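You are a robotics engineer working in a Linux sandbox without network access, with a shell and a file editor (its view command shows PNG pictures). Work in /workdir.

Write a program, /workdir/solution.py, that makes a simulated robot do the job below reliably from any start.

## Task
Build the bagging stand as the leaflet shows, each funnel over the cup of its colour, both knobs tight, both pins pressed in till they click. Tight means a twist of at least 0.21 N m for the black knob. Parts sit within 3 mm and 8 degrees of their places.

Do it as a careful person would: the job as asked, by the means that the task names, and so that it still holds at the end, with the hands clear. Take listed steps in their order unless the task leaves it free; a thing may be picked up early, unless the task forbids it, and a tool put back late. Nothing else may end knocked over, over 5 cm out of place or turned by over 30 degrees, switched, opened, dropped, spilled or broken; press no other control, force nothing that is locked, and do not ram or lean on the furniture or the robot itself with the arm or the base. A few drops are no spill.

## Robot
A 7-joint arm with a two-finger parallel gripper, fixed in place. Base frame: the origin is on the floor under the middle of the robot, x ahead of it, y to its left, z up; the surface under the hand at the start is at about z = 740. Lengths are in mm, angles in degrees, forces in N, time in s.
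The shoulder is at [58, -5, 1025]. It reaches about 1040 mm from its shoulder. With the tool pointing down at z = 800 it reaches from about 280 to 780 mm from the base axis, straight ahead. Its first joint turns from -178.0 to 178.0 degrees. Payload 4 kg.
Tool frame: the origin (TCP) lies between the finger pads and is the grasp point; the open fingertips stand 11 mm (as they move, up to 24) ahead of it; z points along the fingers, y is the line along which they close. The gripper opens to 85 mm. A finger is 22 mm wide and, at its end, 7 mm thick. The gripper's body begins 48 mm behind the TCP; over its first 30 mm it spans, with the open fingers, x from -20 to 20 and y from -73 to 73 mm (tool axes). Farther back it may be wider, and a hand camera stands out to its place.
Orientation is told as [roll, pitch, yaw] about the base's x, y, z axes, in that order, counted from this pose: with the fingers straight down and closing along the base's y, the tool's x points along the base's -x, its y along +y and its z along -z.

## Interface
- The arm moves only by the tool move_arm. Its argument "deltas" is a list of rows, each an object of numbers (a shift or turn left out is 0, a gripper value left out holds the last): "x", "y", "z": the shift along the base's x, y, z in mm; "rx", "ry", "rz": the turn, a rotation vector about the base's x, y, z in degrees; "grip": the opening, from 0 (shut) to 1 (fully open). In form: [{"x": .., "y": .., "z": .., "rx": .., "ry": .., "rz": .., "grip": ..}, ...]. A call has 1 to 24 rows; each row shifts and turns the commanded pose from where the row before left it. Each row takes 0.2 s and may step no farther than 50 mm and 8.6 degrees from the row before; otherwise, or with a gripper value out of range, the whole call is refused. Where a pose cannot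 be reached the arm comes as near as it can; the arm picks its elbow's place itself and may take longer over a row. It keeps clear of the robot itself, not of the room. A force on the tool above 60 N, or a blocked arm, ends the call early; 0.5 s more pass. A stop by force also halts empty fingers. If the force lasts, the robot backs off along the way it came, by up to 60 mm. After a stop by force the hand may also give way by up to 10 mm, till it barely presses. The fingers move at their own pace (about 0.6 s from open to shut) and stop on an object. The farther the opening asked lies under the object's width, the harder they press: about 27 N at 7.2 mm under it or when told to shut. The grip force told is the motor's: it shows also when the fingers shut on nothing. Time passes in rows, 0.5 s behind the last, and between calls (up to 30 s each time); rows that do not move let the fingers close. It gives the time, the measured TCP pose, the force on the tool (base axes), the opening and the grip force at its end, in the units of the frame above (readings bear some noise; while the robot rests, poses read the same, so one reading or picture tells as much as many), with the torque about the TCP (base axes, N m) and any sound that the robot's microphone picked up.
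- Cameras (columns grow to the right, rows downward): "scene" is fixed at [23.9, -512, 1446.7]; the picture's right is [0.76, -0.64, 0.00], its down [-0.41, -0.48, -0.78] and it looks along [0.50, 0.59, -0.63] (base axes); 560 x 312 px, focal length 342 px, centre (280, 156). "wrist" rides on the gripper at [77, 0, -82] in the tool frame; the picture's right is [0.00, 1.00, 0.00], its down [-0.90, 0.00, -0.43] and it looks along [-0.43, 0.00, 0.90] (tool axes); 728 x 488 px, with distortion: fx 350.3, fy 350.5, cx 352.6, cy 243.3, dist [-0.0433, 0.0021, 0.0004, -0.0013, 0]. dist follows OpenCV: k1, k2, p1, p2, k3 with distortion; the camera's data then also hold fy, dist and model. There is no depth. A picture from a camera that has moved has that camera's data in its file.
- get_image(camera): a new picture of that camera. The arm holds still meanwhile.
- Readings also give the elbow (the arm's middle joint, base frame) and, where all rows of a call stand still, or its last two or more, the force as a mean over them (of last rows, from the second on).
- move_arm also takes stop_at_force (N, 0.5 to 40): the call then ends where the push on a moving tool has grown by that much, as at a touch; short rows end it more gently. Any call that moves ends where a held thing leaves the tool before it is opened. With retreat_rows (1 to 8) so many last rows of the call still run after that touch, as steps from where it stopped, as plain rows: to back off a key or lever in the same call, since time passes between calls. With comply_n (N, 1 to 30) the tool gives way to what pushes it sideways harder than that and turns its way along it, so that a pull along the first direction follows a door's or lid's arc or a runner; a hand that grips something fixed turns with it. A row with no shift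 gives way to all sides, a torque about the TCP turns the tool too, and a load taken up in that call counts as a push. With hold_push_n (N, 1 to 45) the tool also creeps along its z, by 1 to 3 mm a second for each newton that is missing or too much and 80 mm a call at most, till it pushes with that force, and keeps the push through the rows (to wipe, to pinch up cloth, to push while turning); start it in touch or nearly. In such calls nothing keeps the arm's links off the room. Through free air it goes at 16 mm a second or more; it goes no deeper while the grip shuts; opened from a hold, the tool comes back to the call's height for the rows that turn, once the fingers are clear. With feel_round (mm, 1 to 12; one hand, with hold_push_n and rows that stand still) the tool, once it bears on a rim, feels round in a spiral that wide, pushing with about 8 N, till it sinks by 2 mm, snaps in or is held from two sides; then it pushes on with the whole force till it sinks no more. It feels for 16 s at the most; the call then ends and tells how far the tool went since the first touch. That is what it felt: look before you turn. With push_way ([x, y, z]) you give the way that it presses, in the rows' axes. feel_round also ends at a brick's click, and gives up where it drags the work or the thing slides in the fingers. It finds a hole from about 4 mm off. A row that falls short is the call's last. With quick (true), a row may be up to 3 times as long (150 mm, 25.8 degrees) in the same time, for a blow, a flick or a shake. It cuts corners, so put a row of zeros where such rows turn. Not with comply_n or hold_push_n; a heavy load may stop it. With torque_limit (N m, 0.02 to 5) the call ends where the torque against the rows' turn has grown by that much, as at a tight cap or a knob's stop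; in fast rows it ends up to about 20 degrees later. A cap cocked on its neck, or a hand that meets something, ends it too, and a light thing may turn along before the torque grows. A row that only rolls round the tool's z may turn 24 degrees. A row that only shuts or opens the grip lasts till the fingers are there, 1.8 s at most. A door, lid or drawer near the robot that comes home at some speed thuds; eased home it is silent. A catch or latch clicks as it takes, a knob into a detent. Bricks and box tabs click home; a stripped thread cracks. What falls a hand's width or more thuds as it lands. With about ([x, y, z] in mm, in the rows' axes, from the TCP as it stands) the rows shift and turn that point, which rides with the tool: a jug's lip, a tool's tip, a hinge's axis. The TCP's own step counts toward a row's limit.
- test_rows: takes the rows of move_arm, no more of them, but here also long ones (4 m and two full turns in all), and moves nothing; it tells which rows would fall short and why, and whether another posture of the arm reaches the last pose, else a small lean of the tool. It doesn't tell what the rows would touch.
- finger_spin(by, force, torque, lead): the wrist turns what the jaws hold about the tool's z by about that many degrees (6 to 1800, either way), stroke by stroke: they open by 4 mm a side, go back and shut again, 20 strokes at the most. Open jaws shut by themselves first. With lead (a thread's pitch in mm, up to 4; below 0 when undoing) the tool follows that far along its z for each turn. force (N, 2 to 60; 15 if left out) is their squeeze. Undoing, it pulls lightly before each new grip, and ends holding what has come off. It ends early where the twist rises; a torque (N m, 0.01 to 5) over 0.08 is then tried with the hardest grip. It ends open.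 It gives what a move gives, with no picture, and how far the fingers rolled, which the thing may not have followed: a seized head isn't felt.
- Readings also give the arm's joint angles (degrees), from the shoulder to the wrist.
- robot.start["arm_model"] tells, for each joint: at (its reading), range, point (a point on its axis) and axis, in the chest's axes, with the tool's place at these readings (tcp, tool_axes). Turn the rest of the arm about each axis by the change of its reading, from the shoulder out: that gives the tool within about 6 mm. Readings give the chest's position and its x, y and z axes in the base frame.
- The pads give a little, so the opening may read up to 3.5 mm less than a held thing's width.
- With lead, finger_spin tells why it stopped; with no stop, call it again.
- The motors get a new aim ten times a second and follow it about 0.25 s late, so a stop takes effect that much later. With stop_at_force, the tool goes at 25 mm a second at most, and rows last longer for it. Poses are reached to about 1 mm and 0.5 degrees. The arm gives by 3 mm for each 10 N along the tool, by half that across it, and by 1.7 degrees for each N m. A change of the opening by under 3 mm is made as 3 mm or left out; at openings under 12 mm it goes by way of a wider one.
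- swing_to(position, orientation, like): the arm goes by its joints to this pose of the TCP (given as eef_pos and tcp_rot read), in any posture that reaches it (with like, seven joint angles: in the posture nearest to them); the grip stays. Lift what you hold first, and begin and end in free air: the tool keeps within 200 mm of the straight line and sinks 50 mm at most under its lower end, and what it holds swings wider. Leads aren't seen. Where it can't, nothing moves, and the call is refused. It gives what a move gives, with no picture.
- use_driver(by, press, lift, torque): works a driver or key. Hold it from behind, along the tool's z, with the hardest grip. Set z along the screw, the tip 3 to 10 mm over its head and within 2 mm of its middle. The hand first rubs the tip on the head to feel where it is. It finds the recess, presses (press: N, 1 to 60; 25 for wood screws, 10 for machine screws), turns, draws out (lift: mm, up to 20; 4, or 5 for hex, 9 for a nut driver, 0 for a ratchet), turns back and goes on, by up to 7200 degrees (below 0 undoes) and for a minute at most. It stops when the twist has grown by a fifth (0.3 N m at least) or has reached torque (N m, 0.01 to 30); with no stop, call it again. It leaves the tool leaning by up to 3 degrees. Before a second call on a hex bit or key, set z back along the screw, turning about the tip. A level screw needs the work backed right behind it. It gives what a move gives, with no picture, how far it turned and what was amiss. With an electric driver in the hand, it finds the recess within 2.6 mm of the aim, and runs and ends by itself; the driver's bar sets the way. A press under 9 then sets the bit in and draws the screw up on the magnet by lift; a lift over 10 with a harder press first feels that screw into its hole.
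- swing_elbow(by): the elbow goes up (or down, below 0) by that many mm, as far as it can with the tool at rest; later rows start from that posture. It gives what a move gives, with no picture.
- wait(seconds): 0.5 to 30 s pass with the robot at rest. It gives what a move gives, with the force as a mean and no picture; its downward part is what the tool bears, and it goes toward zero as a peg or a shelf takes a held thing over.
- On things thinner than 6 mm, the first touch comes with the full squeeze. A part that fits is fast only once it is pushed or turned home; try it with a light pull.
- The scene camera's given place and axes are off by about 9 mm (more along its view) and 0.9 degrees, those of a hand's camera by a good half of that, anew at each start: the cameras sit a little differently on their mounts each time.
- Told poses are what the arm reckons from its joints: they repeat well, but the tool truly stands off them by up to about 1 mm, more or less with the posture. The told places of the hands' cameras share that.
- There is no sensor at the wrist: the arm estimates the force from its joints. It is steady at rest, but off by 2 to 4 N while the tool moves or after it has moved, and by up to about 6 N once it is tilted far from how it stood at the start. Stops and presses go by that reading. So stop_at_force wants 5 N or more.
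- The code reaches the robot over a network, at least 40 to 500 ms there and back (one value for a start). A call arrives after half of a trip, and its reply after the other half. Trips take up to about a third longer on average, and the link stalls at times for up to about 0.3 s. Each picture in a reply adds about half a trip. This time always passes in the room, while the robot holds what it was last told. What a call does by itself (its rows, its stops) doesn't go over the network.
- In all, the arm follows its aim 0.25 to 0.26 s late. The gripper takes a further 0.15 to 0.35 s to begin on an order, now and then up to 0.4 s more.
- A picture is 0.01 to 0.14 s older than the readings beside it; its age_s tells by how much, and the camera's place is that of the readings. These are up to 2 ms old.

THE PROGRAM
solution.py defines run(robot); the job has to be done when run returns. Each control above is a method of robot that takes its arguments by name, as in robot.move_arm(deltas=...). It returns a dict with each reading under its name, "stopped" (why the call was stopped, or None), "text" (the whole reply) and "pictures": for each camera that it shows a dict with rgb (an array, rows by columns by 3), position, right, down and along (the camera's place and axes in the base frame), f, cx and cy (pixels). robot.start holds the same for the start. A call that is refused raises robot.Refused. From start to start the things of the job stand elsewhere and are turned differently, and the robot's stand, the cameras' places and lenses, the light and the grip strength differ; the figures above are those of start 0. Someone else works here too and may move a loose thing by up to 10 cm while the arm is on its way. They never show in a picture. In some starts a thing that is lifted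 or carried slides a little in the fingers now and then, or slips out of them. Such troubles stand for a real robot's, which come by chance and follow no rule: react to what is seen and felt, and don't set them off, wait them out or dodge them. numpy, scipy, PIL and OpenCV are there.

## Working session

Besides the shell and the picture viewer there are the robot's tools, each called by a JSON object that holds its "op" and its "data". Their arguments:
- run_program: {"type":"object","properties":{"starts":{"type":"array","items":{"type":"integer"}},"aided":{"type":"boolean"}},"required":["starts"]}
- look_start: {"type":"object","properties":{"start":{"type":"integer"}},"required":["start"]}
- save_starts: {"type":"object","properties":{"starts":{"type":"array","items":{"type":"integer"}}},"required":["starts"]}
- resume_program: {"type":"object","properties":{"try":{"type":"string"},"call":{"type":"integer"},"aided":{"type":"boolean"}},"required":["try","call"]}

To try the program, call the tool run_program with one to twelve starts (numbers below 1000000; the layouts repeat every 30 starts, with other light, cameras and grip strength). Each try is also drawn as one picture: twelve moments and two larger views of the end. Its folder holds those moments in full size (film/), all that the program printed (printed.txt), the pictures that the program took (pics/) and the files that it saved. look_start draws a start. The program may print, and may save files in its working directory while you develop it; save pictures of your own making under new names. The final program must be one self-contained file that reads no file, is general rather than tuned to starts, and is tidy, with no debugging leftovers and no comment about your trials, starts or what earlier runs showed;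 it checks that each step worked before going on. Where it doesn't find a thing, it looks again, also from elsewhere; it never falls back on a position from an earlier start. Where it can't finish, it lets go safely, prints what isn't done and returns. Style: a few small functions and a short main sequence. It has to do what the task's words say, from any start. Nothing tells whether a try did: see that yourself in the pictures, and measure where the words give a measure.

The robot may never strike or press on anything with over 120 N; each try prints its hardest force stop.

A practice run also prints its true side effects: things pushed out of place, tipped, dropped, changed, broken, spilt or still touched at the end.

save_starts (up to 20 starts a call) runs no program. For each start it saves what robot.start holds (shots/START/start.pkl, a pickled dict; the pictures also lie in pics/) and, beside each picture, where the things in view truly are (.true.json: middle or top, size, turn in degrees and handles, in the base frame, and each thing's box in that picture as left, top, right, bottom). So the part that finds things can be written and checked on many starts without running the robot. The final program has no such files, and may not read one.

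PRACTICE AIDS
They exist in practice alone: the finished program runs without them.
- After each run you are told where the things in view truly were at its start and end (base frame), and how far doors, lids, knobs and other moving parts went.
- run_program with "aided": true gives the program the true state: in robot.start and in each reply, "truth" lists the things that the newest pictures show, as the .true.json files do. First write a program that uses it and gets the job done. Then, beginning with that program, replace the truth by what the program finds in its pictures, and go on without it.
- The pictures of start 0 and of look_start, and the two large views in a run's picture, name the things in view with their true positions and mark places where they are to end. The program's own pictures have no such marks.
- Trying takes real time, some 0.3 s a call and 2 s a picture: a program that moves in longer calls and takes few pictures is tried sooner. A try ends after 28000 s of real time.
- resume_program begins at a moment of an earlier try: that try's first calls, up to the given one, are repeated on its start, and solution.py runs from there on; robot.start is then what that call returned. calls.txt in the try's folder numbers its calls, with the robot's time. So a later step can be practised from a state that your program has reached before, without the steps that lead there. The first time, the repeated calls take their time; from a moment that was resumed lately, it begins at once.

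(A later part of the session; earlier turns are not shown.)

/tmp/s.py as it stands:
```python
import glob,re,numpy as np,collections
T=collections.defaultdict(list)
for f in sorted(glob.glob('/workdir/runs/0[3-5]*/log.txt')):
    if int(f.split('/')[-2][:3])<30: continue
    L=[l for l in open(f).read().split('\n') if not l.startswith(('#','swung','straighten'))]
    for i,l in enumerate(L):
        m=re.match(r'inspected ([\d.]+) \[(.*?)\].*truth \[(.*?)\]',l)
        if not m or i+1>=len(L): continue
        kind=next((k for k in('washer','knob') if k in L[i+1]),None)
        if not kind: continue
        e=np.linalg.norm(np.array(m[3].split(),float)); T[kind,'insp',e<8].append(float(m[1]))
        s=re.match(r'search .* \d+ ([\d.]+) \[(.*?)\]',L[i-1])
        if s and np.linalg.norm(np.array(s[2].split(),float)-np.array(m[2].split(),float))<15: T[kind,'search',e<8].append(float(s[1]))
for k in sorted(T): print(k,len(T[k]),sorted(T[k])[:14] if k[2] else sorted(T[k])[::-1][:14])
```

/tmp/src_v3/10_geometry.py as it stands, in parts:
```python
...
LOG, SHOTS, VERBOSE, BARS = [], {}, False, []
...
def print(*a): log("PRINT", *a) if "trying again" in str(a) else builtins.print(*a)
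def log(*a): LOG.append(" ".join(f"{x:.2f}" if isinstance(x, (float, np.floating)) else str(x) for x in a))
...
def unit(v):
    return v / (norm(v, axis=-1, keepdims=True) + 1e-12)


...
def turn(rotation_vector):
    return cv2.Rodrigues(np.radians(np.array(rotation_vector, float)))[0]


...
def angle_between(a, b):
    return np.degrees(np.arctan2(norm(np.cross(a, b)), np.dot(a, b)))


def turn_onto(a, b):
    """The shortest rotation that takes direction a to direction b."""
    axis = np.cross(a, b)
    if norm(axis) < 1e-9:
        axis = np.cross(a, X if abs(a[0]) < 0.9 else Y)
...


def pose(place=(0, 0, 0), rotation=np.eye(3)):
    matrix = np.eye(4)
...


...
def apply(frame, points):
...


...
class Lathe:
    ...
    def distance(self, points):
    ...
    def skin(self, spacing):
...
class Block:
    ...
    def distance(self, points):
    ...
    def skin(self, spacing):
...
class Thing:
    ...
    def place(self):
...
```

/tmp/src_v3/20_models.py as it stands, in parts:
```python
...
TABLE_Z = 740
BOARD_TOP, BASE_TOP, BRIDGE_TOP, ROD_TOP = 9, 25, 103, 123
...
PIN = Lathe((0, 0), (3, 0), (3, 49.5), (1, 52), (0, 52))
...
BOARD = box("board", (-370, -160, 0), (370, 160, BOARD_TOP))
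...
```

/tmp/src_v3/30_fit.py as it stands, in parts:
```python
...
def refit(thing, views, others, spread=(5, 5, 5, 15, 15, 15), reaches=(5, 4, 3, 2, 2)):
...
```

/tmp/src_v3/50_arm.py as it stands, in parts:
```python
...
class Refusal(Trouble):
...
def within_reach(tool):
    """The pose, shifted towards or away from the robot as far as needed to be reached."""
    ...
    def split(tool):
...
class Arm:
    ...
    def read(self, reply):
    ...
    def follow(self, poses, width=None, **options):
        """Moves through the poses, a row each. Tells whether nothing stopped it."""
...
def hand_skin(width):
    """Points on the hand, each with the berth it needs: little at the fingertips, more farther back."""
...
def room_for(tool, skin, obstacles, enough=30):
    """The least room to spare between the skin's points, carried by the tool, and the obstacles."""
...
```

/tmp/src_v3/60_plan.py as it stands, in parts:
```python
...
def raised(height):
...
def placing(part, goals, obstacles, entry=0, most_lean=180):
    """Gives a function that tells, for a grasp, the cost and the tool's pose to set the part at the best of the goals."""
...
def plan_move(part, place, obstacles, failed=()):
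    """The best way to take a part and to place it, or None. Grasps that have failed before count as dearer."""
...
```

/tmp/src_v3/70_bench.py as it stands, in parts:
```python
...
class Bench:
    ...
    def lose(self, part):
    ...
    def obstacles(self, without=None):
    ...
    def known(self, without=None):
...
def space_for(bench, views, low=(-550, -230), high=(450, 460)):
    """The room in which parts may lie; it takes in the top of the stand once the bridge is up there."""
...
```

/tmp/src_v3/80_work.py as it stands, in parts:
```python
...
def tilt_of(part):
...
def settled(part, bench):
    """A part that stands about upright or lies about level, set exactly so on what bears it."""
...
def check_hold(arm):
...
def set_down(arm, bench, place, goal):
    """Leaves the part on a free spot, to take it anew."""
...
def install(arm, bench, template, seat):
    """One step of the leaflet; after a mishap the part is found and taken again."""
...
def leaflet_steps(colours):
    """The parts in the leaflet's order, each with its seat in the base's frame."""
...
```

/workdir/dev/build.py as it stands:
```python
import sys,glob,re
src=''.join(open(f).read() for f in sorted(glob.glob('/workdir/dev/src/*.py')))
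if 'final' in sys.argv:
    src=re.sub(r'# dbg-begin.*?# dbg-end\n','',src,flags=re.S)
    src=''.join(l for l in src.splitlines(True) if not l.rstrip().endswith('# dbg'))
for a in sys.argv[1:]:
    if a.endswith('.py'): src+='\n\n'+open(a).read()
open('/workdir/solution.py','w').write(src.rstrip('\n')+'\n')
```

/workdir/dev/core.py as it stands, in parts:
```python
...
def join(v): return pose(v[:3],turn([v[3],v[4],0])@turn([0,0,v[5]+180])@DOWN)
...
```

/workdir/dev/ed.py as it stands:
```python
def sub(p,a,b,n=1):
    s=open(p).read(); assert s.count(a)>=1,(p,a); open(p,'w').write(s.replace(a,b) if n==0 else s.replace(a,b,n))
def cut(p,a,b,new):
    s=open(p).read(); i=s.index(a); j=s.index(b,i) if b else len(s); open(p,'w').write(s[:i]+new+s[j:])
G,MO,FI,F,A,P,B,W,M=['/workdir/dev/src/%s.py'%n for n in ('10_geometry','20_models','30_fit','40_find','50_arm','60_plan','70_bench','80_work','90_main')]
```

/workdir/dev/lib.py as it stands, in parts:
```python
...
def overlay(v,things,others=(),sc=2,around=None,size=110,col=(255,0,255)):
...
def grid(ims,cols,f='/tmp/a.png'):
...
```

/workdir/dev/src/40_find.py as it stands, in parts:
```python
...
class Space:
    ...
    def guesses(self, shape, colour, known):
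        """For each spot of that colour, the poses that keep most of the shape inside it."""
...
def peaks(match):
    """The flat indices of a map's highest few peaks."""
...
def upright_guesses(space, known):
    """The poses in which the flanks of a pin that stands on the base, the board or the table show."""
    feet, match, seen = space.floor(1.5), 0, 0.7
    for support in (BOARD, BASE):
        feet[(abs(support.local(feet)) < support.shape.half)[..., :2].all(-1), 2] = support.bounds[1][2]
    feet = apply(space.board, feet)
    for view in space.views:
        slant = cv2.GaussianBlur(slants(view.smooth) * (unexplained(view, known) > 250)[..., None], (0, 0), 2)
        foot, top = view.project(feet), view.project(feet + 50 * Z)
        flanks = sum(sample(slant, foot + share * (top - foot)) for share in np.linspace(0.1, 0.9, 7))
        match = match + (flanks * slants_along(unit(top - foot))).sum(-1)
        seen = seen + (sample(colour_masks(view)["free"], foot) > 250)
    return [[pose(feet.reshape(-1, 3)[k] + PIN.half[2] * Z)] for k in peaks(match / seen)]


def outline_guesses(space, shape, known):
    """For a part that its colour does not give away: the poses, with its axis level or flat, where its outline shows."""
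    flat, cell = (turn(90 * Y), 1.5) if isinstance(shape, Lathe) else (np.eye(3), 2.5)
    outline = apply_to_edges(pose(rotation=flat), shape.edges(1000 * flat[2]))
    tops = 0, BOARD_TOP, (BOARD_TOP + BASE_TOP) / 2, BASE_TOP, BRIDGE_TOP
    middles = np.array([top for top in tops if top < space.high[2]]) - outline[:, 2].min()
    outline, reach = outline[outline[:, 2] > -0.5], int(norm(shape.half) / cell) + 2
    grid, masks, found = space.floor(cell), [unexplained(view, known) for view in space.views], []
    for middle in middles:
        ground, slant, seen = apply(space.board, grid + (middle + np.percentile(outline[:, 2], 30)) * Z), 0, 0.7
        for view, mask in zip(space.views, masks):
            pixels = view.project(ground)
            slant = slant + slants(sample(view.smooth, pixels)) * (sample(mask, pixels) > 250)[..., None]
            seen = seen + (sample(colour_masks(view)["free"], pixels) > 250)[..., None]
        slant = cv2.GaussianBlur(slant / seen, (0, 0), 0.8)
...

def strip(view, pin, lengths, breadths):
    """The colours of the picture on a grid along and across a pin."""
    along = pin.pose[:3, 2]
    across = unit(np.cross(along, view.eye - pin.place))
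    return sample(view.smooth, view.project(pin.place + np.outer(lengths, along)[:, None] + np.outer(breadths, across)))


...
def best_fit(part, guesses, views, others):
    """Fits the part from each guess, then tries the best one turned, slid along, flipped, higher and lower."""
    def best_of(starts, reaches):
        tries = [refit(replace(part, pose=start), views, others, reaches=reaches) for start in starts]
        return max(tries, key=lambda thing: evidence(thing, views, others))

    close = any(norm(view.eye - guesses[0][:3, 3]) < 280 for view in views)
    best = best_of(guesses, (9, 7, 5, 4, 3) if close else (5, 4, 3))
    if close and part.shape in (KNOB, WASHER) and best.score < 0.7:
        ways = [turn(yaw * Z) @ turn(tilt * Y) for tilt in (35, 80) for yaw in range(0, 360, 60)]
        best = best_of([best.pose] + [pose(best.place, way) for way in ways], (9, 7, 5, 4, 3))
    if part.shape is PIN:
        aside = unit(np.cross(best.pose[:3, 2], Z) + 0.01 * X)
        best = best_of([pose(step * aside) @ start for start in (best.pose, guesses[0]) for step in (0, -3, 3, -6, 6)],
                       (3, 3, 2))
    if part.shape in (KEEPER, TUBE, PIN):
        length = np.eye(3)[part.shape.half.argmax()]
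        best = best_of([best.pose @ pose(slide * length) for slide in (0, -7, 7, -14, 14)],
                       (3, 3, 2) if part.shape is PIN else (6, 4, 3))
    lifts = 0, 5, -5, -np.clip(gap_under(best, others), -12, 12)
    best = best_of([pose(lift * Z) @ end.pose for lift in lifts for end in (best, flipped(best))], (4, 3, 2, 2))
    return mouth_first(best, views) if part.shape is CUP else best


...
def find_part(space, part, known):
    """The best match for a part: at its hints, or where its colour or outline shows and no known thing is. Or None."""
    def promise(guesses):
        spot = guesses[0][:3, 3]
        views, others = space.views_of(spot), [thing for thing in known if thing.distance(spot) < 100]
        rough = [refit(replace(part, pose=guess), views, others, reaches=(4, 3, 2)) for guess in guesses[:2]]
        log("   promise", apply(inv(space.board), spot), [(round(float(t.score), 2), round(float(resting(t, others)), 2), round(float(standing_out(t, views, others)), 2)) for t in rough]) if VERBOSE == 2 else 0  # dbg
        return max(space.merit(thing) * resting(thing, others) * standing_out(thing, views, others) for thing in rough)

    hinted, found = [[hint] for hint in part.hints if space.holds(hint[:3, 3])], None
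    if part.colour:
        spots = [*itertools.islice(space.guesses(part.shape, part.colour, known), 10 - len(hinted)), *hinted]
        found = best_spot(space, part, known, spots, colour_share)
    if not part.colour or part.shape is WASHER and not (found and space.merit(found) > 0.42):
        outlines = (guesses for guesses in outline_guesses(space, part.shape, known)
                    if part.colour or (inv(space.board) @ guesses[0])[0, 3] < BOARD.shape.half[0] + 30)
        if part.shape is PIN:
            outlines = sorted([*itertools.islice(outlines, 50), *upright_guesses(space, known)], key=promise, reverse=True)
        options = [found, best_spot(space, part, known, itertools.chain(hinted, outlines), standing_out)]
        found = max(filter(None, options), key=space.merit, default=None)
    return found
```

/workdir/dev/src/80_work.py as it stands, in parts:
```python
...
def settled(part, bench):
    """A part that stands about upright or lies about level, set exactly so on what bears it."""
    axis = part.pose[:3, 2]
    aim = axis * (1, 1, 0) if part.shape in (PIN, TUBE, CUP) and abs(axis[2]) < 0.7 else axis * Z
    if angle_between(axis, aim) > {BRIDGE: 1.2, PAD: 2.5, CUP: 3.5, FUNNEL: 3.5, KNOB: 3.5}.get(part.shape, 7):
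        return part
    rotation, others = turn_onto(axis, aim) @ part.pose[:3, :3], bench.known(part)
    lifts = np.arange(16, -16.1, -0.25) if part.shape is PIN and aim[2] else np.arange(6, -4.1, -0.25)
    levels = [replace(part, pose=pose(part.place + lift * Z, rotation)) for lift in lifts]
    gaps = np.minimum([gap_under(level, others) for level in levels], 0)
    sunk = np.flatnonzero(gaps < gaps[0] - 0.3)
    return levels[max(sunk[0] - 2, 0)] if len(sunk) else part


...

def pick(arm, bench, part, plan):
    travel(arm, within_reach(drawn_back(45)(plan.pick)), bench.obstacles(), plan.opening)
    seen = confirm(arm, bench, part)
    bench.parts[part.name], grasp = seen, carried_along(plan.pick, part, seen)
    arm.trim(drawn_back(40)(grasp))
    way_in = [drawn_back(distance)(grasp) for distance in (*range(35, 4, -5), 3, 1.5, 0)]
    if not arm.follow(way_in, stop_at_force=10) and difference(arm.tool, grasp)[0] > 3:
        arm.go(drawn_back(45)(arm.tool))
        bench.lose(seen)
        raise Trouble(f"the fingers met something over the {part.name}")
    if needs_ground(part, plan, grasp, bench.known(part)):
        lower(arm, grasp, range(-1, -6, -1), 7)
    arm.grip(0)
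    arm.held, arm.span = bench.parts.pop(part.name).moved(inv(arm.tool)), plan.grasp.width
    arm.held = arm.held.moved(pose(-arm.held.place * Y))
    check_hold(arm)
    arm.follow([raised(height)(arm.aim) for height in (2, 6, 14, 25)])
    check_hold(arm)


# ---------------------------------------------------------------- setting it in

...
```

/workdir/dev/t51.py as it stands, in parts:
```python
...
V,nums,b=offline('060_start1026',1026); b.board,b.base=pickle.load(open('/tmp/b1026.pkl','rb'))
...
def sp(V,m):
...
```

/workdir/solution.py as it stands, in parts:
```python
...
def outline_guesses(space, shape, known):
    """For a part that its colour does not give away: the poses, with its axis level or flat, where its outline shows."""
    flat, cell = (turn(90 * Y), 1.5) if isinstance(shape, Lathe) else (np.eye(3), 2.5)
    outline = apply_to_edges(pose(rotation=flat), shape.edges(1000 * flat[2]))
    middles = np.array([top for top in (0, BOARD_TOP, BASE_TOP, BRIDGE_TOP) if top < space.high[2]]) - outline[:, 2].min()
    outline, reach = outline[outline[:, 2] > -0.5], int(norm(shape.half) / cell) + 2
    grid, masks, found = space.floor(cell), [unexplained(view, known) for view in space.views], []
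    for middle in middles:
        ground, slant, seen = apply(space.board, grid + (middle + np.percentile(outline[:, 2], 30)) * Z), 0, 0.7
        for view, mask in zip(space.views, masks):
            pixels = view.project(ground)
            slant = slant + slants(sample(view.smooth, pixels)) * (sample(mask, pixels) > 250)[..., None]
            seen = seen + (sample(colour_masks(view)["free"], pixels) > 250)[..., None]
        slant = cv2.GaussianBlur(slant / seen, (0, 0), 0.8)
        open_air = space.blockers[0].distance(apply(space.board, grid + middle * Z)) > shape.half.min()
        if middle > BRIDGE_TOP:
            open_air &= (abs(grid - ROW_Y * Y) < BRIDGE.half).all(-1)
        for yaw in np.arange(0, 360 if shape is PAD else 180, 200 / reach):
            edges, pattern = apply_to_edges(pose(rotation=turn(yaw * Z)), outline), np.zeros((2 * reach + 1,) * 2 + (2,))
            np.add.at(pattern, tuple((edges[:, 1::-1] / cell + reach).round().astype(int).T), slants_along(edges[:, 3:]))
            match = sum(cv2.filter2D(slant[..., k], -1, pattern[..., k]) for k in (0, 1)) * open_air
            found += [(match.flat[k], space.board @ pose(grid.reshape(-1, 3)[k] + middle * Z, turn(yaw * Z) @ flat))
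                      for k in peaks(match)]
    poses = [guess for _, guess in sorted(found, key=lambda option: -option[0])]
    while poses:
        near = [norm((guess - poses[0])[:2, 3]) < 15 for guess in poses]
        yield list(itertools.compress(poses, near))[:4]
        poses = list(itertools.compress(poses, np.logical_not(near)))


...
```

```bash
cd /workdir && cat > /tmp/e.py <<'E'
exec(open('/workdir/dev/ed.py').read())
sub(F,'''    tops = 0, BOARD_TOP, (BOARD_TOP + BASE_TOP) / 2, BASE_TOP, BRIDGE_TOP
    middles = np.array([top for top in tops if top < space.high[2]]) - outline[:, 2].min()
''','''    middles = np.array([top for top in (0, BOARD_TOP, BASE_TOP, BRIDGE_TOP) if top < space.high[2]]) - outline[:, 2].min()
''')
sub(F,'''def strip(view, pin''','''def fallen(pin, others):
    """A lying pin in the lowest pose that its place and bearing allow: level, or leaning from an edge."""
    axis = pin.pose[:3, 2]
    if abs(axis[2]) > 0.7:
        return pin
    along, steps, heights = unit(axis * (1, 1, 0)), np.arange(-23, 24), np.arange(TABLE_Z, pin.place[2] + 22, 0.5)
    points = pin.place * (1, 1, 0) + steps[:, None, None] * along + heights[:, None] * Z
    blocked = np.min([other.distance(points) for other in others], 0) < PIN.half[0]
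    ground = np.max(blocked * heights, 1, initial=TABLE_Z)
    height, slope = min(((np.interp(steps * np.cos(slope), steps, ground) - steps * np.sin(slope)).max() + abs(slope), slope)
                        for slope in np.radians(range(-44, 45, 2)))
    rotation = turn_onto(axis, np.cos(slope) * along + np.sin(slope) * Z) @ pin.pose[:3, :3]
    return replace(pin, pose=pose([*pin.place[:2], height], rotation))


def strip(view, pin''')
sub(F,'''        aside = unit(np.cross(best.pose[:3, 2], Z) + 0.01 * X)
        best = best_of([pose(step * aside) @ start for start in (best.pose, guesses[0]) for step in (0, -3, 3, -6, 6)],
                       (3, 3, 2))
''','''        aside, starts = unit(np.cross(best.pose[:3, 2], Z) + 0.01 * X), (best.pose, guesses[0], fallen(best, others).pose)
        best = best_of([pose(step * aside) @ start for start in starts for step in (0, -3, 3, -6, 6)], (3, 3, 2))
''')
sub(F,'''        rough = [refit(replace(part, pose=guess), views, others, reaches=(4, 3, 2)) for guess in guesses[:2]]
''','''        starts = [replace(part, pose=guess) for guess in guesses[:2]]
        rough = [refit(start, views, others, reaches=(4, 3, 2)) for start in [*starts, fallen(starts[0], others)]]
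''')
sub(F,'''        outlines = (guesses for guesses in outline_guesses(space, part.shape, known)
                    if part.colour or (inv(space.board) @ guesses[0])[0, 3] < BOARD.shape.half[0] + 30)
        if part.shape is PIN:
            outlines = sorted([*itertools.islice(outlines, 50), *upright_guesses(space, known)], key=promise, reverse=True)
''','''        outlines = filter(on_this_bench, outline_guesses(space, part.shape, known))
        if part.shape is PIN:
            upright = filter(on_this_bench, upright_guesses(space, known))
            outlines = sorted([*itertools.islice(outlines, 60), *upright], key=promise, reverse=True)
''')
sub(F,'''    def promise(guesses):
''','''    def on_this_bench(guesses):
        return part.colour or (inv(space.board) @ guesses[0])[0, 3] < BOARD.shape.half[0] + 30

    def promise(guesses):
''')
E
python /tmp/e.py; python dev/t51.py | awk '/promise/{n++; if ($0 ~ /\[1[3-8][0-9]\.[0-9]* +(8|9)[0-9]\./) print n, $0; next} {n=0; print}'
```

```text
true 0.4975336521720229 [157.15  89.93  14.03] 56.65779897840808 -4.493131388484692
near 3 0.5797456560516029 0.41818181818181815 [0.04, 0.07, 0.19] 1.0
33    promise [161.57  84.03  11.85] [(0.44, 1.0, 0.27), (0.0, 1.0, 0.0), (0.42, 1.0, 0.37)]
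60    promise [134.57  96.03 105.85] [(0.37, 1.0, 0.38), (0.32, 1.0, 0.49), (0.23, 0.97, 0.93)]
   spot 0.00 0.00 [-61.63  27.4   39.  ] 0.00
   spot 0.08 0.86 [223.14 252.32   2.21] 89.17
   spot 0.06 0.61 [142.28  66.34  10.61] 101.70
   spot 0.33 0.33 [133.18  97.64 130.39] 96.61
   spot 0.09 0.88 [226.11 252.76   1.92] 89.51
   spot 0.07 0.44 [160.42  83.99   8.38] 90.05
   spot 0.08 0.83 [207.41 250.5    2.33] 87.24
   spot 0.25 0.44 [-73.4  213.7    8.71] 92.30
   spot 0.12 0.70 [ 59.79 233.33   4.3 ] 94.65
   spot 0.13 0.79 [ 54.55 233.45   3.01] 89.49
8 s 0.3275296678777207 [133.18  97.64 130.39]
survey 9 0.5346830373622081 1.0 [0.18, 0.26, 0.35, 0.26, 0.29, 0.21, 0.03, 0.02, 0.18] 1.0
26    promise [161.    89.5   11.85] [(0.49, 0.77, 0.66), (0.43, 0.98, 0.52), (0.47, 1.0, 0.7)]
52    promise [134.    80.5  105.85] [(0.27, 1.0, 1.0), (0.21, 1.0, 0.66), (0.26, 1.0, 1.0)]
   spot 0.37 0.37 [287.46 131.27  40.63] 6.64
   spot 0.00 0.31 [-65.61  23.29  11.9 ] 176.62
   spot 0.59 0.59 [157.88  92.5   22.48] 64.74
   spot 0.06 0.45 [ 162.86 -236.48   38.21] 18.60
   spot 0.47 0.47 [-116.71   76.87  104.14] 89.84
   spot 0.61 0.61 [113.97  75.82  95.58] 91.69
   spot 0.27 0.41 [-124.68  116.34  119.45] 99.84
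   spot 0.25 0.50 [-151.14 -233.09    3.99] 84.50
   spot 0.08 0.62 [240.05 251.87   6.95] 89.62
   spot 0.05 0.70 [-18.26  98.5   91.91] 80.87
18 s 0.6144906726117744 [113.97  75.82  95.58]
(np.float64(12.909678590420171), False, np.float64(21.351596502925517))
```

```bash
cd /workdir && cat > /tmp/e.py <<'E'
exec(open('/workdir/dev/ed.py').read())
sub(F,'''    middles = np.array([top for top in (0, BOARD_TOP, BASE_TOP, BRIDGE_TOP) if top < space.high[2]]) - outline[:, 2].min()
''','''    tops = [0, BOARD_TOP, BASE_TOP] + [BRIDGE_TOP] * (BRIDGE_TOP < space.high[2] and shape is not PIN)
    middles = np.array(tops) - outline[:, 2].min()
''')
E
python /tmp/e.py; cat > dev/t52.py <<'E'
exec(open('/workdir/dev/t51.py').read())
ims=[]
for n,m in zip(nums,nums[1:]):
    if n>514 and m-n>=5:
        v=V(n); p=apply(inv(b.board),v.tool[:3,3]+45*v.tool[:3,2]); print(n,m-n,p.round())
        im=cv2.resize(v.rgb[...,::-1],None,fx=.5,fy=.5); cv2.putText(im,str(n),(5,20),0,.7,(0,0,255),2); ims.append(im)
grid(ims,4)
E
python dev/t52.py
```

```text
true 0.4975336521720229 [157.15  89.93  14.03] 56.65779897840808 -4.493131388484692
592 5 [ 71.  86. 240.]
735 6 [-547.  -46.  207.]
790 6 [-546.  -44.  206.]
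853 8 [  7. 229.  80.]
874 7 [188. 237.  56.]
895 12 [168.  87.  44.]
992 8 [-619.   47.   56.]
1028 7 [-612.   76.   42.]
1118 5 [453. 117. 101.]
```

View /tmp/a.png

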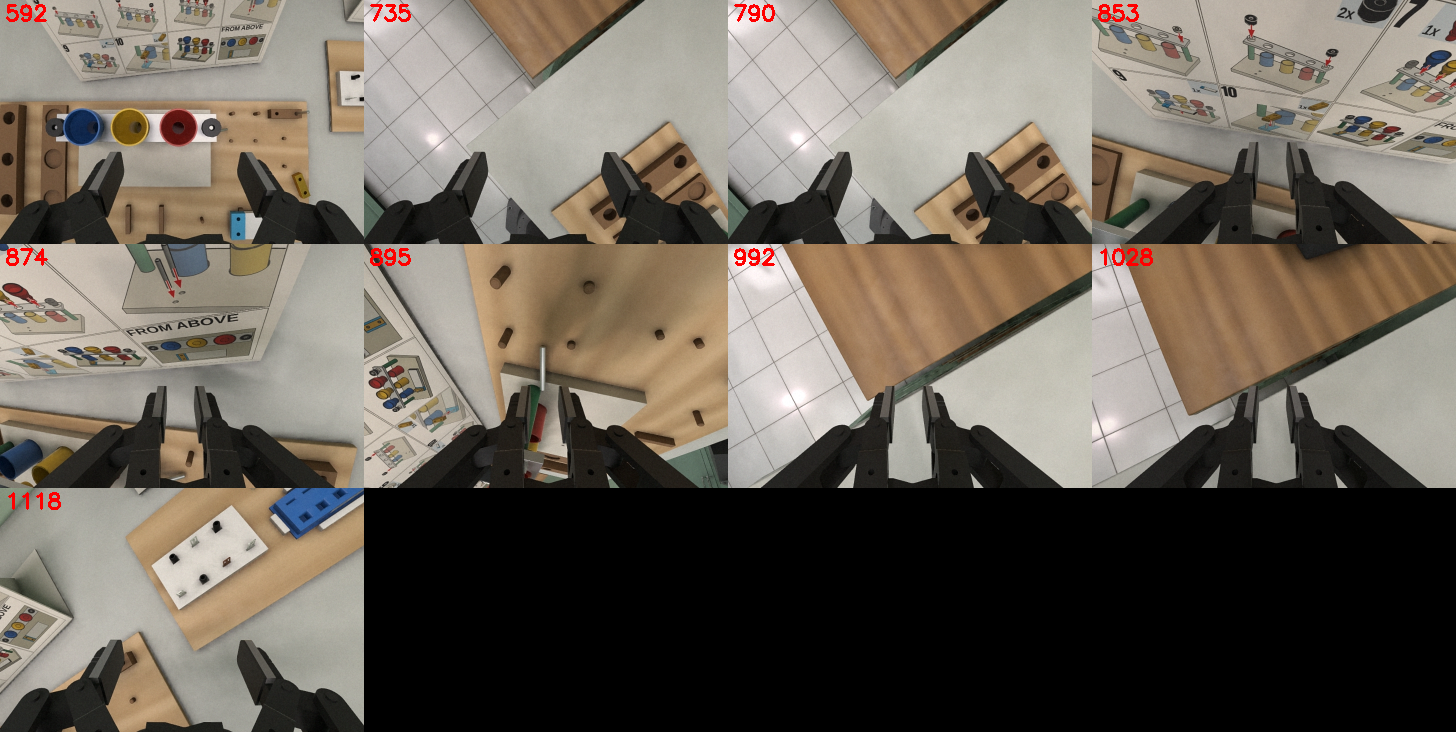

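```bash
cd /workdir && cat runs/060_start1026/printed.txt | cut -c1-100; ls runs/060_start1026/pics | grep png | sort -n | awk -F_ '$1>874 && $1<960{printf $1" "}'; cd runs/060_start1026/pics; python /workdir/dev/mont.py 4 0.55 $(ls | grep png | sort -n | awk -F_ '$1>874 && $1<925' | head -16)
```

```text
stopped on the way: stopped in row 10: the held thing left the tool; the commanded pose is now the m
the far pin is not where it was; trying again
the far pin is not where it seemed to be; trying again
the far pin is not where it seemed to be; trying again
the far pin is not where it seemed to be; trying again
the far pin is not where it seemed to be; trying again
the far pin does not show from close by; trying again
the far pin is not where it seemed to be; trying again
the far pin is not where it seemed to be; trying again
the far pin is not in the fingers; trying again
the far pin is not in the fingers; trying again
no clear way; trying again
the far pin is not in the fingers; trying again
the far pin is not where it was; trying again
the far pin is not in the fingers; trying again
the far pin does not show from close by; trying again
the far pin is not in the fingers; trying again
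the far pin does not show from close by; trying again
the far pin is not where it seemed to be; trying again
the far pin does not show from close by; trying again
the far pin is not where it seemed to be; trying again
the far pin does not show from close by; trying again
Stopped: the far pin could not be fitted. Not fitted: far pin, near pin, pad, keeper.
881 883 885 887 889 891 893 895 907 909 911 913 915 917 919 921 923 925 927 929 931 933 935 937 939 941 944 946 948 950 952 955 957 959 
```

View /tmp/a.png

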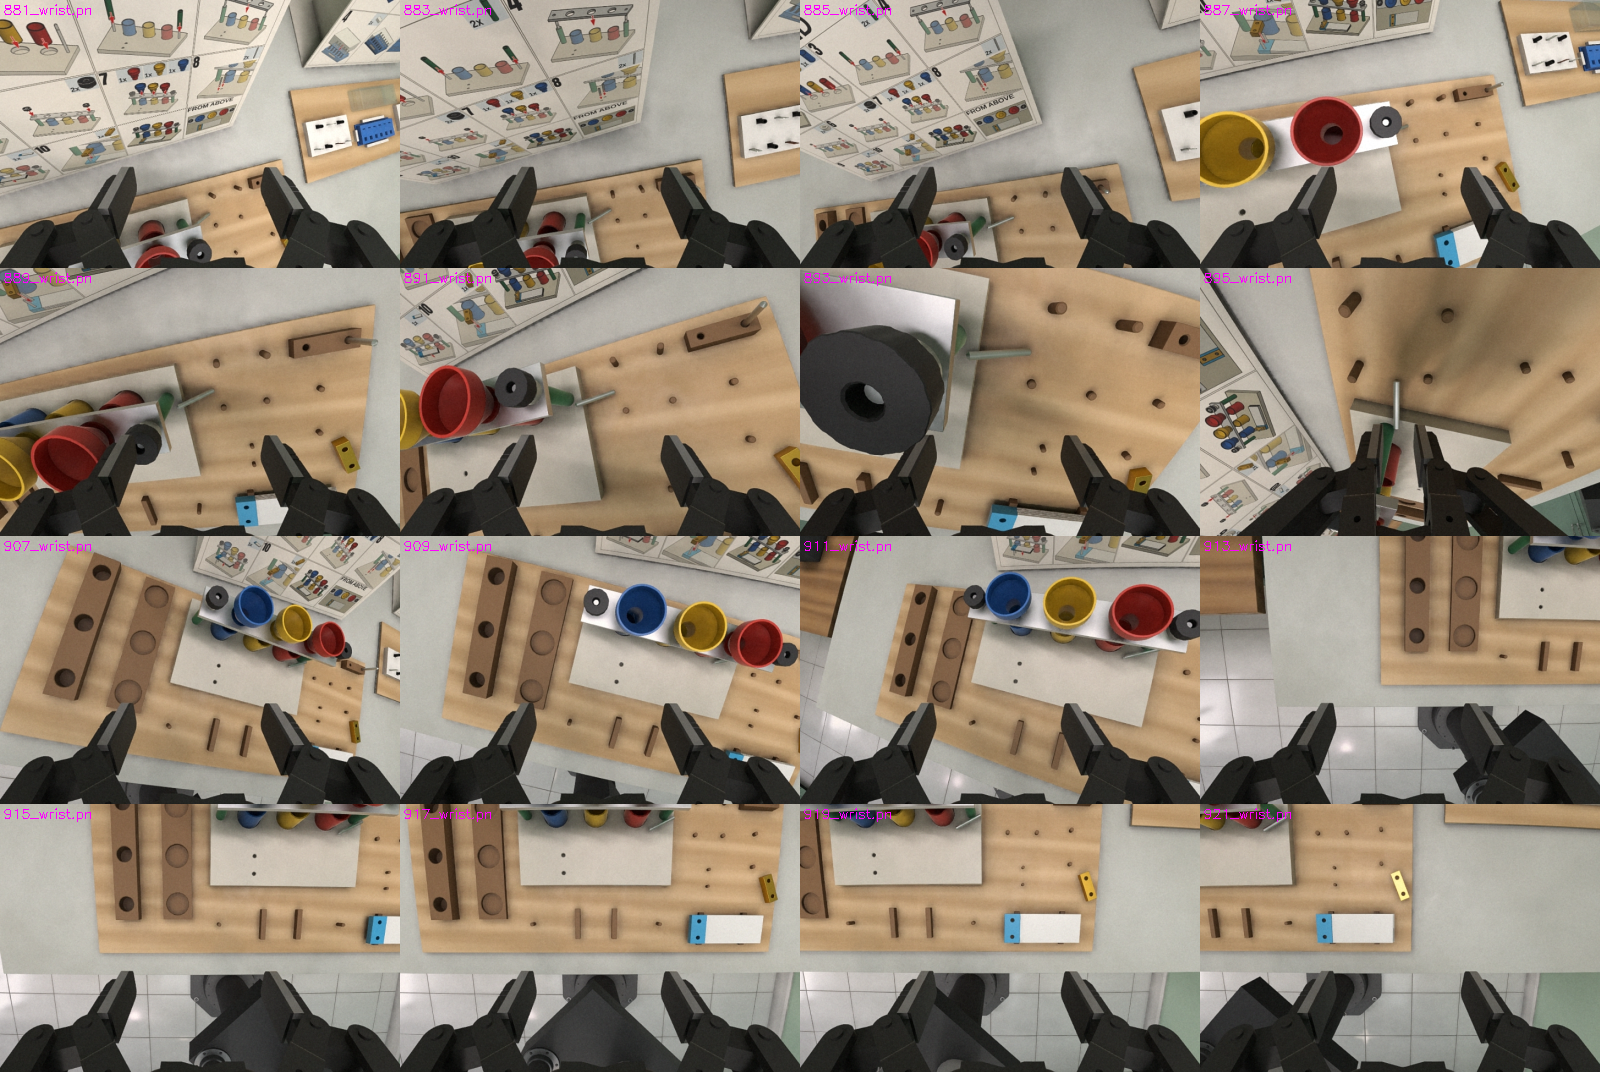

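```bash
cd /workdir && sed -n 133,275p dev/src/50_arm.py; python - <<'E'
L=open('/workdir/runs/060_start1026/calls.txt').read().split('\n')
import glob,os
nums=sorted(int(os.path.basename(f).split('_')[0]) for f in glob.glob('/workdir/runs/060_start1026/pics/*_wrist.png'))[1:]
g=[i for i,l in enumerate(L) if 'get_image' in l]; print(len(g),len(nums))
i=g[nums.index(895)]; print('\n'.join(L[i:i+14]))
E
```

```text
    def trim(self, goal):
        """Moves to the goal in free air, and once more if the measured pose falls short of it."""
        self.go(goal)
        shift, angle = difference(self.tool, goal)
        if 1.2 < shift < 10 or 0.5 < angle < 5:
            self.aim = self.tool
            self.go(goal)

    def roll_to(self, goal):
        """Goes to a nearby pose that differs mostly by a roll, in the long rows that rolling allows."""
        way = between(self.aim, goal)
        rolls = [turn_of(b[:3, :3] @ a[:3, :3].T)[2] for a, b in zip([self.aim, *way], way)]
        steps = np.linspace(-sum(rolls), 0, 2 + int(abs(sum(rolls)) / 24))
        self.go(goal @ pose(rotation=turn(-steps[0] * Z)))
        self.follow([goal @ pose(rotation=turn(-step * Z)) for step in steps[1:]])

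    def press(self, poses, force, **options):
        """Follows the poses while it pushes down with that force."""
        self.follow(poses, hold_push_n=force, push_way=[0, 0, -1], **options)
        self.aim = self.tool

    def grip(self, width):
        self.follow([self.aim], width)

    def swing(self, joints):
        """Goes straight by the joints, in legs so short that the tool hardly bows off a straight line."""
        for count in range(1, 9):
            stops = np.linspace(self.joints, joints, 2 * count + 1)
            places = np.array([tool_at(stop)[:3, 3] for stop in stops])
            bows = places[1::2] - (places[:-1:2] + places[2::2]) / 2
            if norm(bows, axis=1).max() < 100 and bows[:, 2].min() > -20:
                break
        for stop in stops[2::2]:
            angles = Rotation.from_matrix(tool_at(stop)[:3, :3] @ TOOL_DOWN).as_euler("xyz", True)
            self.command("swing_to", position=tool_at(stop)[:3, 3].tolist(), orientation=angles.tolist(), like=stop.tolist())
            log("swung", self.joints - stop)  # dbg

    def strained(self, bearable):
        """Whether the joints have drifted into a posture that much less comfortable than needed."""
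        best, _ = posture(self.tool)
        return best is not None and strain(self.joints) > strain(best) + bearable

    def flips_for(self, goal):
        """Whether the wrist has to bend over to its other side for the goal, which rows do badly."""
        best, _ = posture(goal)
        return best is not None and best[5] * self.joints[5] < 0 and abs(best[5] - self.joints[5]) > 50

    def look(self):
        reply = self.robot.get_image(camera="wrist")
        self.heard += str(reply.get("heard") or "")
        self.calls += 1; self.truth = reply.get("truth"); log(f"#{self.calls} look"); SHOTS[self.calls] = self.tool, self.width  # dbg
        return View(reply["pictures"]["wrist"], self.tool, self.width, self.mount, self.correction)

    def looking(self, eye, target, top):
        """The tool pose that puts the camera at the eye, facing the target, with the picture's top that way."""
        along = unit(target - eye)
        right = unit(np.cross(along, top))
        return within_reach(pose(eye, np.c_[right, np.cross(along, right), along]) @ inv(self.mount))


# ---------------------------------------------------------------- keeping clear

@lru_cache(maxsize=None)
def hand_skin(width):
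    """Points on the hand, each with the berth it needs: little at the fingertips, more farther back."""
    points = np.vstack([part.skin(5 if part.place[2] > -20 else 9 if part.place[2] > -110 else 15)
                        for part in hand(width)])
    return np.c_[points, np.interp(fingertip(width) - points[:, 2], (0, 15, 110, 250), (0.7, 1.5, 4, 12))]


def room_for(tool, skin, obstacles, enough=30):
    """The least room to spare between the skin's points, carried by the tool, and the obstacles."""
    points, room = apply(tool, skin[:, :3]), enough
    low, high = points.min(0) - enough, points.max(0) + enough
    for thing in obstacles:
        least, most = thing.bounds
        if (least < high).all() and (most > low).all():
            near = ((points > least - room - 12) & (points < most + room + 12)).all(1)
            room = np.min(thing.distance(points[near]) - skin[near, 3], initial=room)
            if room < 0:
                break
    return room


def clear_way(start, goal, skin, obstacles):
    """The lowest way up, across and down that keeps a good berth; a long way also clears things not known of."""
    rooms = [min(room_for(end, skin, obstacles), 3) - 1 for end in (start, goal)]
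    stray = [box("stray", (-2000, -2000, 0), (2000, 2000, TABLE_Z + 70))] if difference(start, goal)[0] > 60 else []
    for height in min(start[2, 3], goal[2, 3]) + np.arange(0, 320 + abs(start - goal)[2, 3], 25):
        over_start, over_goal = [pose(max(height - end[2, 3], 0) * Z) @ end for end in (start, goal)]
        legs = [between(over_start, over_goal), between(start, over_start), between(over_goal, goal)]
        across, up, down = [[within_reach(tool) for tool in leg] for leg in legs]
        checks = (across[::-1], obstacles + stray, 14), (up, obstacles, rooms[0]), (down, obstacles, rooms[1])
        if all(room_for(tool, skin, things) >= least for leg, things, least in checks for tool in leg):
            way = [start, *up, *across, *down]
            return [tool for a, b in zip(way, way[1:]) if max(difference(a, b)) > 1e-3
                    for tool in (between(a, b) if difference(a, b)[0] > 48 else [b])]
    raise Trouble("no clear way")


def straighten(arm, goal, skin, obstacles):
    """Swings, clear of everything, into the comfortable posture for a pose over the goal."""
    def aloft(tool):
        poses = [within_reach(pose(rise * Z) @ tool) for rise in range(0, 260, 20)]
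        poses = [lifted for lifted in poses if np.isfinite(posture(lifted)[1])] or poses[:1]
        return max(poses, key=lambda lifted: room_for(lifted, skin, obstacles, 70) + min(lifted[2, 3], TABLE_Z + 180))

    def room_at(joints):
        return min(room_for(tool_at(joints), skin, obstacles, 50), 20 + mast_room(joints, tool_at(joints)))

    arm.follow(clear_way(arm.aim, aloft(arm.tool), skin, obstacles))
    start, end = arm.joints, posture(aloft(goal))[0]
    if end is None:
        return
    least = min(room_at(start), room_at(end)) - 5
    for lift, away in sorted(itertools.product(range(0, 60, 8), (0, 25, 50)), key=sum):
        detour = np.linspace(start, end, 9)[[1, 7]] - (away, lift, 0, 0, 0, 0, 0)
        stops = [start, *detour, end] if lift or away else [start, end]
        sweep = np.vstack([np.linspace(a, b, 2 + int(abs(b - a).max() / 5)) for a, b in zip(stops, stops[1:])])
        if all(room_at(joints) >= least for joints in sweep):
            log("straighten", start.round(), end.round(), lift, away, least)  # dbg
            with suppress(Refusal):
                for stop in stops[1:]:
                    arm.swing(stop)
            return


def travel(arm, goal, obstacles, width=None, bearable=1.3):
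    """Takes the hand, and what it holds, to the goal without touching anything, and into a fair posture."""
    skin = hand_skin(round(max(arm.width, width or 0)))
    if arm.held:
        skin = np.r_[skin, np.pad(arm.held.skin(8), ((0, 0), (0, 1)))]
    for attempt in range(3):
        if attempt or arm.flips_for(goal):
            straighten(arm, goal, skin, obstacles)
        arrived = arm.follow(clear_way(arm.aim, goal, skin, obstacles), width)
        if arm.stopped:
            raise Trouble(f"stopped on the way: {arm.stopped}")
        if arrived and (attempt or not arm.strained(bearable)):
            return
    raise Trouble("could not reach a pose")


379 379
836 1657.0 s get_image
837 1657.9 s move_arm
838 1660.5 s move_arm
839 1661.7 s move_arm
840 1663.2 s move_arm
841 1664.7 s move_arm
842 1670.3 s move_arm
843 1671.7 s move_arm
844 1672.9 s move_arm
845 1674.0 s move_arm
846 1677.1 s move_arm
847 1677.2 s get_image
848 1679.3 s move_arm
849 1679.4 s get_image
```

```bash
cd /workdir && cat > /tmp/e.py <<'E'
exec(open('/workdir/dev/ed.py').read())
sub(W,'''def pick(arm, bench, part, plan):''','''def step_out(arm, obstacles):
    """Takes the held part sideways out from under anything that overhangs it."""
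    part = np.pad(arm.held.skin(4), ((0, 0), (0, 1)))
    both = np.r_[part, hand_skin(round(arm.width))]
    for length, yaw in [(0, 0), *itertools.product(range(12, 61, 12), range(0, 360, 30))]:
        way = [pose(step * turn(yaw * Z)[0]) @ arm.aim for step in range(0, length + 1, 4)]
        if (all(room_for(raised(height)(way[-1]), part, obstacles) > 3 for height in range(10, 130, 6))
                and all(room_for(tool, both, obstacles) >= 0 for tool in way[1:])):
            log("step out", length, yaw)  # dbg
            return arm.follow(way[1:])


def pick(arm, bench, part, plan):''')
sub(W,'''    arm.follow([raised(height)(arm.aim) for height in (2, 6, 14, 25)])
    check_hold(arm)
''','''    arm.follow([raised(height)(arm.aim) for height in (2, 6, 14, 25)])
    if part.shape is PIN:
        step_out(arm, bench.obstacles())
    check_hold(arm)
''')
sub(W,'''    """A part that stands about upright or lies about level, set exactly so on what bears it."""
    axis = part.pose[:3, 2]
''','''    """A part that stands about upright, lies about level or leans from an edge, set exactly so on what bears it."""
    axis, others = part.pose[:3, 2], bench.known(part)
    leaning = fallen(part, others) if part.shape is PIN else part
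    if leaning is not part and abs(leaning.pose[2, 2]) > 0.1 and angle_between(leaning.pose[:3, 2], axis) < 0.6 * abs(tilt_of(leaning) - 90):
        return leaning
''')
sub(W,'''    rotation, others = turn_onto(axis, aim) @ part.pose[:3, :3], bench.known(part)
''','''    rotation = turn_onto(axis, aim) @ part.pose[:3, :3]
''')
E
python /tmp/e.py; cat > dev/t53.py <<'E'
exec(open('/workdir/dev/t51.py').read())
import sys
VERBOSE=1
def go(name,space,part=t,show=.2):
    LOG.clear(); t0=time.time(); f=find_part(space,part,b.known()); print(name,round(time.time()-t0),'s',round(f.score,2),apply(inv(b.board),f.place),round(tilt_of(f))); print('\n'.join(l for l in LOG if float(l.split()[1])>show)); return f
go('near',sp(near,175)); f=go('survey',space_for(b,surv))
g=go('inspect',sp([V(n) for n in (887,889,891)],60),replace(t,hints=[f.pose]))
g=settled(g,b); print('settled',apply(inv(b.board),g.place),tilt_of(g))
ims=[overlay(V(n,w),[g],b.known(),4,g.place,130) for n,w in ((889,85),(891,85),(893,85),(895,22))]
go('near2',sp([V(n) for n in (907,909,911)],175)); f=go('survey2',space_for(b,[V(n) for n in range(913,934,2)]))
ims+=[overlay(V(n),[f],b.known(),4,apply(b.board,(100,70,28)),130) for n in (917,919)]
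grid(ims,3)
E
python dev/t53.py
```

```text
true 0.4975336521720229 [157.15  89.93  14.03] 56.65779897840808 -4.493131388484692
near 8 s 0.25 [-73.4  213.7    8.71] 92
   spot 0.25 0.44 [-73.4  213.7    8.71] 92.30
survey 16 s 0.59 [157.88  92.5   22.48] 65
   spot 0.37 0.37 [287.46 131.27  40.63] 6.64
   spot 0.59 0.59 [157.88  92.5   22.48] 64.74
   spot 0.25 0.50 [-151.14 -233.09    3.99] 84.50
inspect 6 s 0.62 [158.46  91.63  23.05] 115
   spot 0.61 0.61 [158.41  91.61  23.1 ] 114.24
   spot 0.62 0.62 [158.46  91.63  23.05] 114.51
   spot 0.62 0.62 [158.46  91.63  23.05] 114.51
   spot 0.62 0.62 [158.46  91.63  23.05] 114.51
   spot 0.62 0.62 [158.46  91.63  23.05] 114.51
settled [158.46  91.63  20.97] 112.00000000007918
near2 6 s 0.09 [74.36 67.59 63.61] 175

survey2 16 s 0.5 [ 172.4  -239.63   24.01] 158
   spot 0.49 0.49 [116.92  81.81  28.39] 90.20
   spot 0.50 0.50 [ 172.4  -239.63   24.01] 158.32
```

View /tmp/a.png

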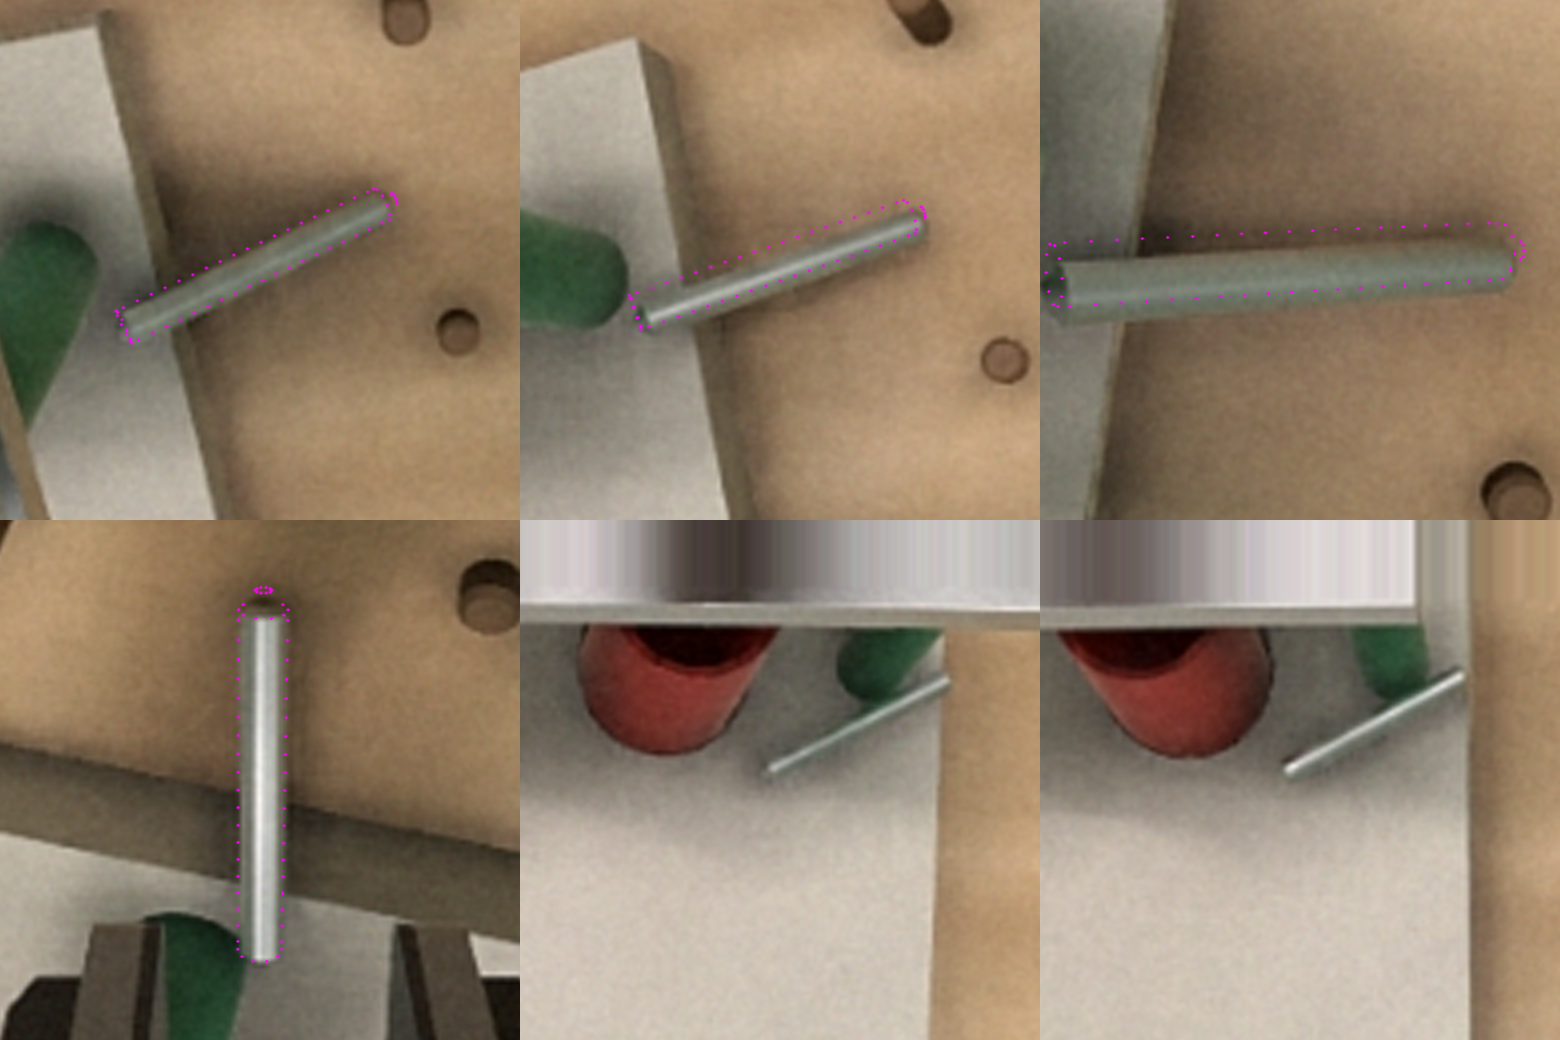

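```bash
cd /workdir && cat > /tmp/e.py <<'E'
exec(open('/workdir/dev/ed.py').read())
sub(W,'''    if leaning is not part and abs(leaning.pose[2, 2]) > 0.1 and angle_between(leaning.pose[:3, 2], axis) < 0.6 * abs(tilt_of(leaning) - 90):
''','''    if leaning is not part and angle_between(leaning.pose[:3, 2], axis) < 0.7 * abs(tilt_of(leaning) - 90) - 3:
''')
sub(F,'''    """The poses in which the flanks of a pin that stands on the base, the board or the table show."""''','''    """The poses in which the flanks of a pin that stands on the base or the board show."""''')
sub(F,'''for k in peaks(match / seen)]''','''for k in peaks(match / seen * (feet[..., 2] > TABLE_Z + 5))]''')
E
python /tmp/e.py; cat > dev/x11.py <<'E'
steps = leaflet_steps(colours)
for part, seat in steps[5:6] + steps[10:13]:
    bench.parts["ghost " + part.name] = replace(part, name="ghost", pose=bench.base @ seat)
import builtins as _b
install.__globals__["ATTEMPTS"] = 7
DROPPED.add("far pin")
_k = int(abs(arm.mount[0, 3]) * 1000) % 2
_edge, _out = [((142, 88, BASE_TOP), X), ((60, -27, BASE_TOP), -Y)][_k]
_pin = bench.parts["far pin"]; _obs = bench.obstacles(_pin)
_goals = [bench.base @ pose(_edge + 12 * _out + 6 * Z, turn_onto(Z, s * _out)) for s in (1, -1)]
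_free = [o for o in _obs if o.name != "ghost"]
_plan = plan_move(_pin, placing(_pin, _goals, _free), _free)
_ghosts = {k: bench.parts.pop(k) for k in list(bench.parts) if k.startswith("ghost")}
pick(arm, bench, _pin, _plan); set_down(arm, bench, _plan.place, _plan.goal); arm.go(within_reach(raised(160)(arm.tool)))
bench.parts.update(_ghosts); bench.lose(bench.parts["far pin"]); log("DROP leaned", _k)
for part, seat in steps[13:15]:
    log("=== pin", part.name)
    try: install(arm, bench, part, seat)
    except Trouble as t: _b.print(t)
E
echo "dict(stop=0, drops=dict(pin=1), then='/workdir/dev/x11.py')" > options.txt; python dev/build.py; python dev/check.py | grep -v "unused local"
```

```text
unused os
2249 lines; >125: 22 True True
```

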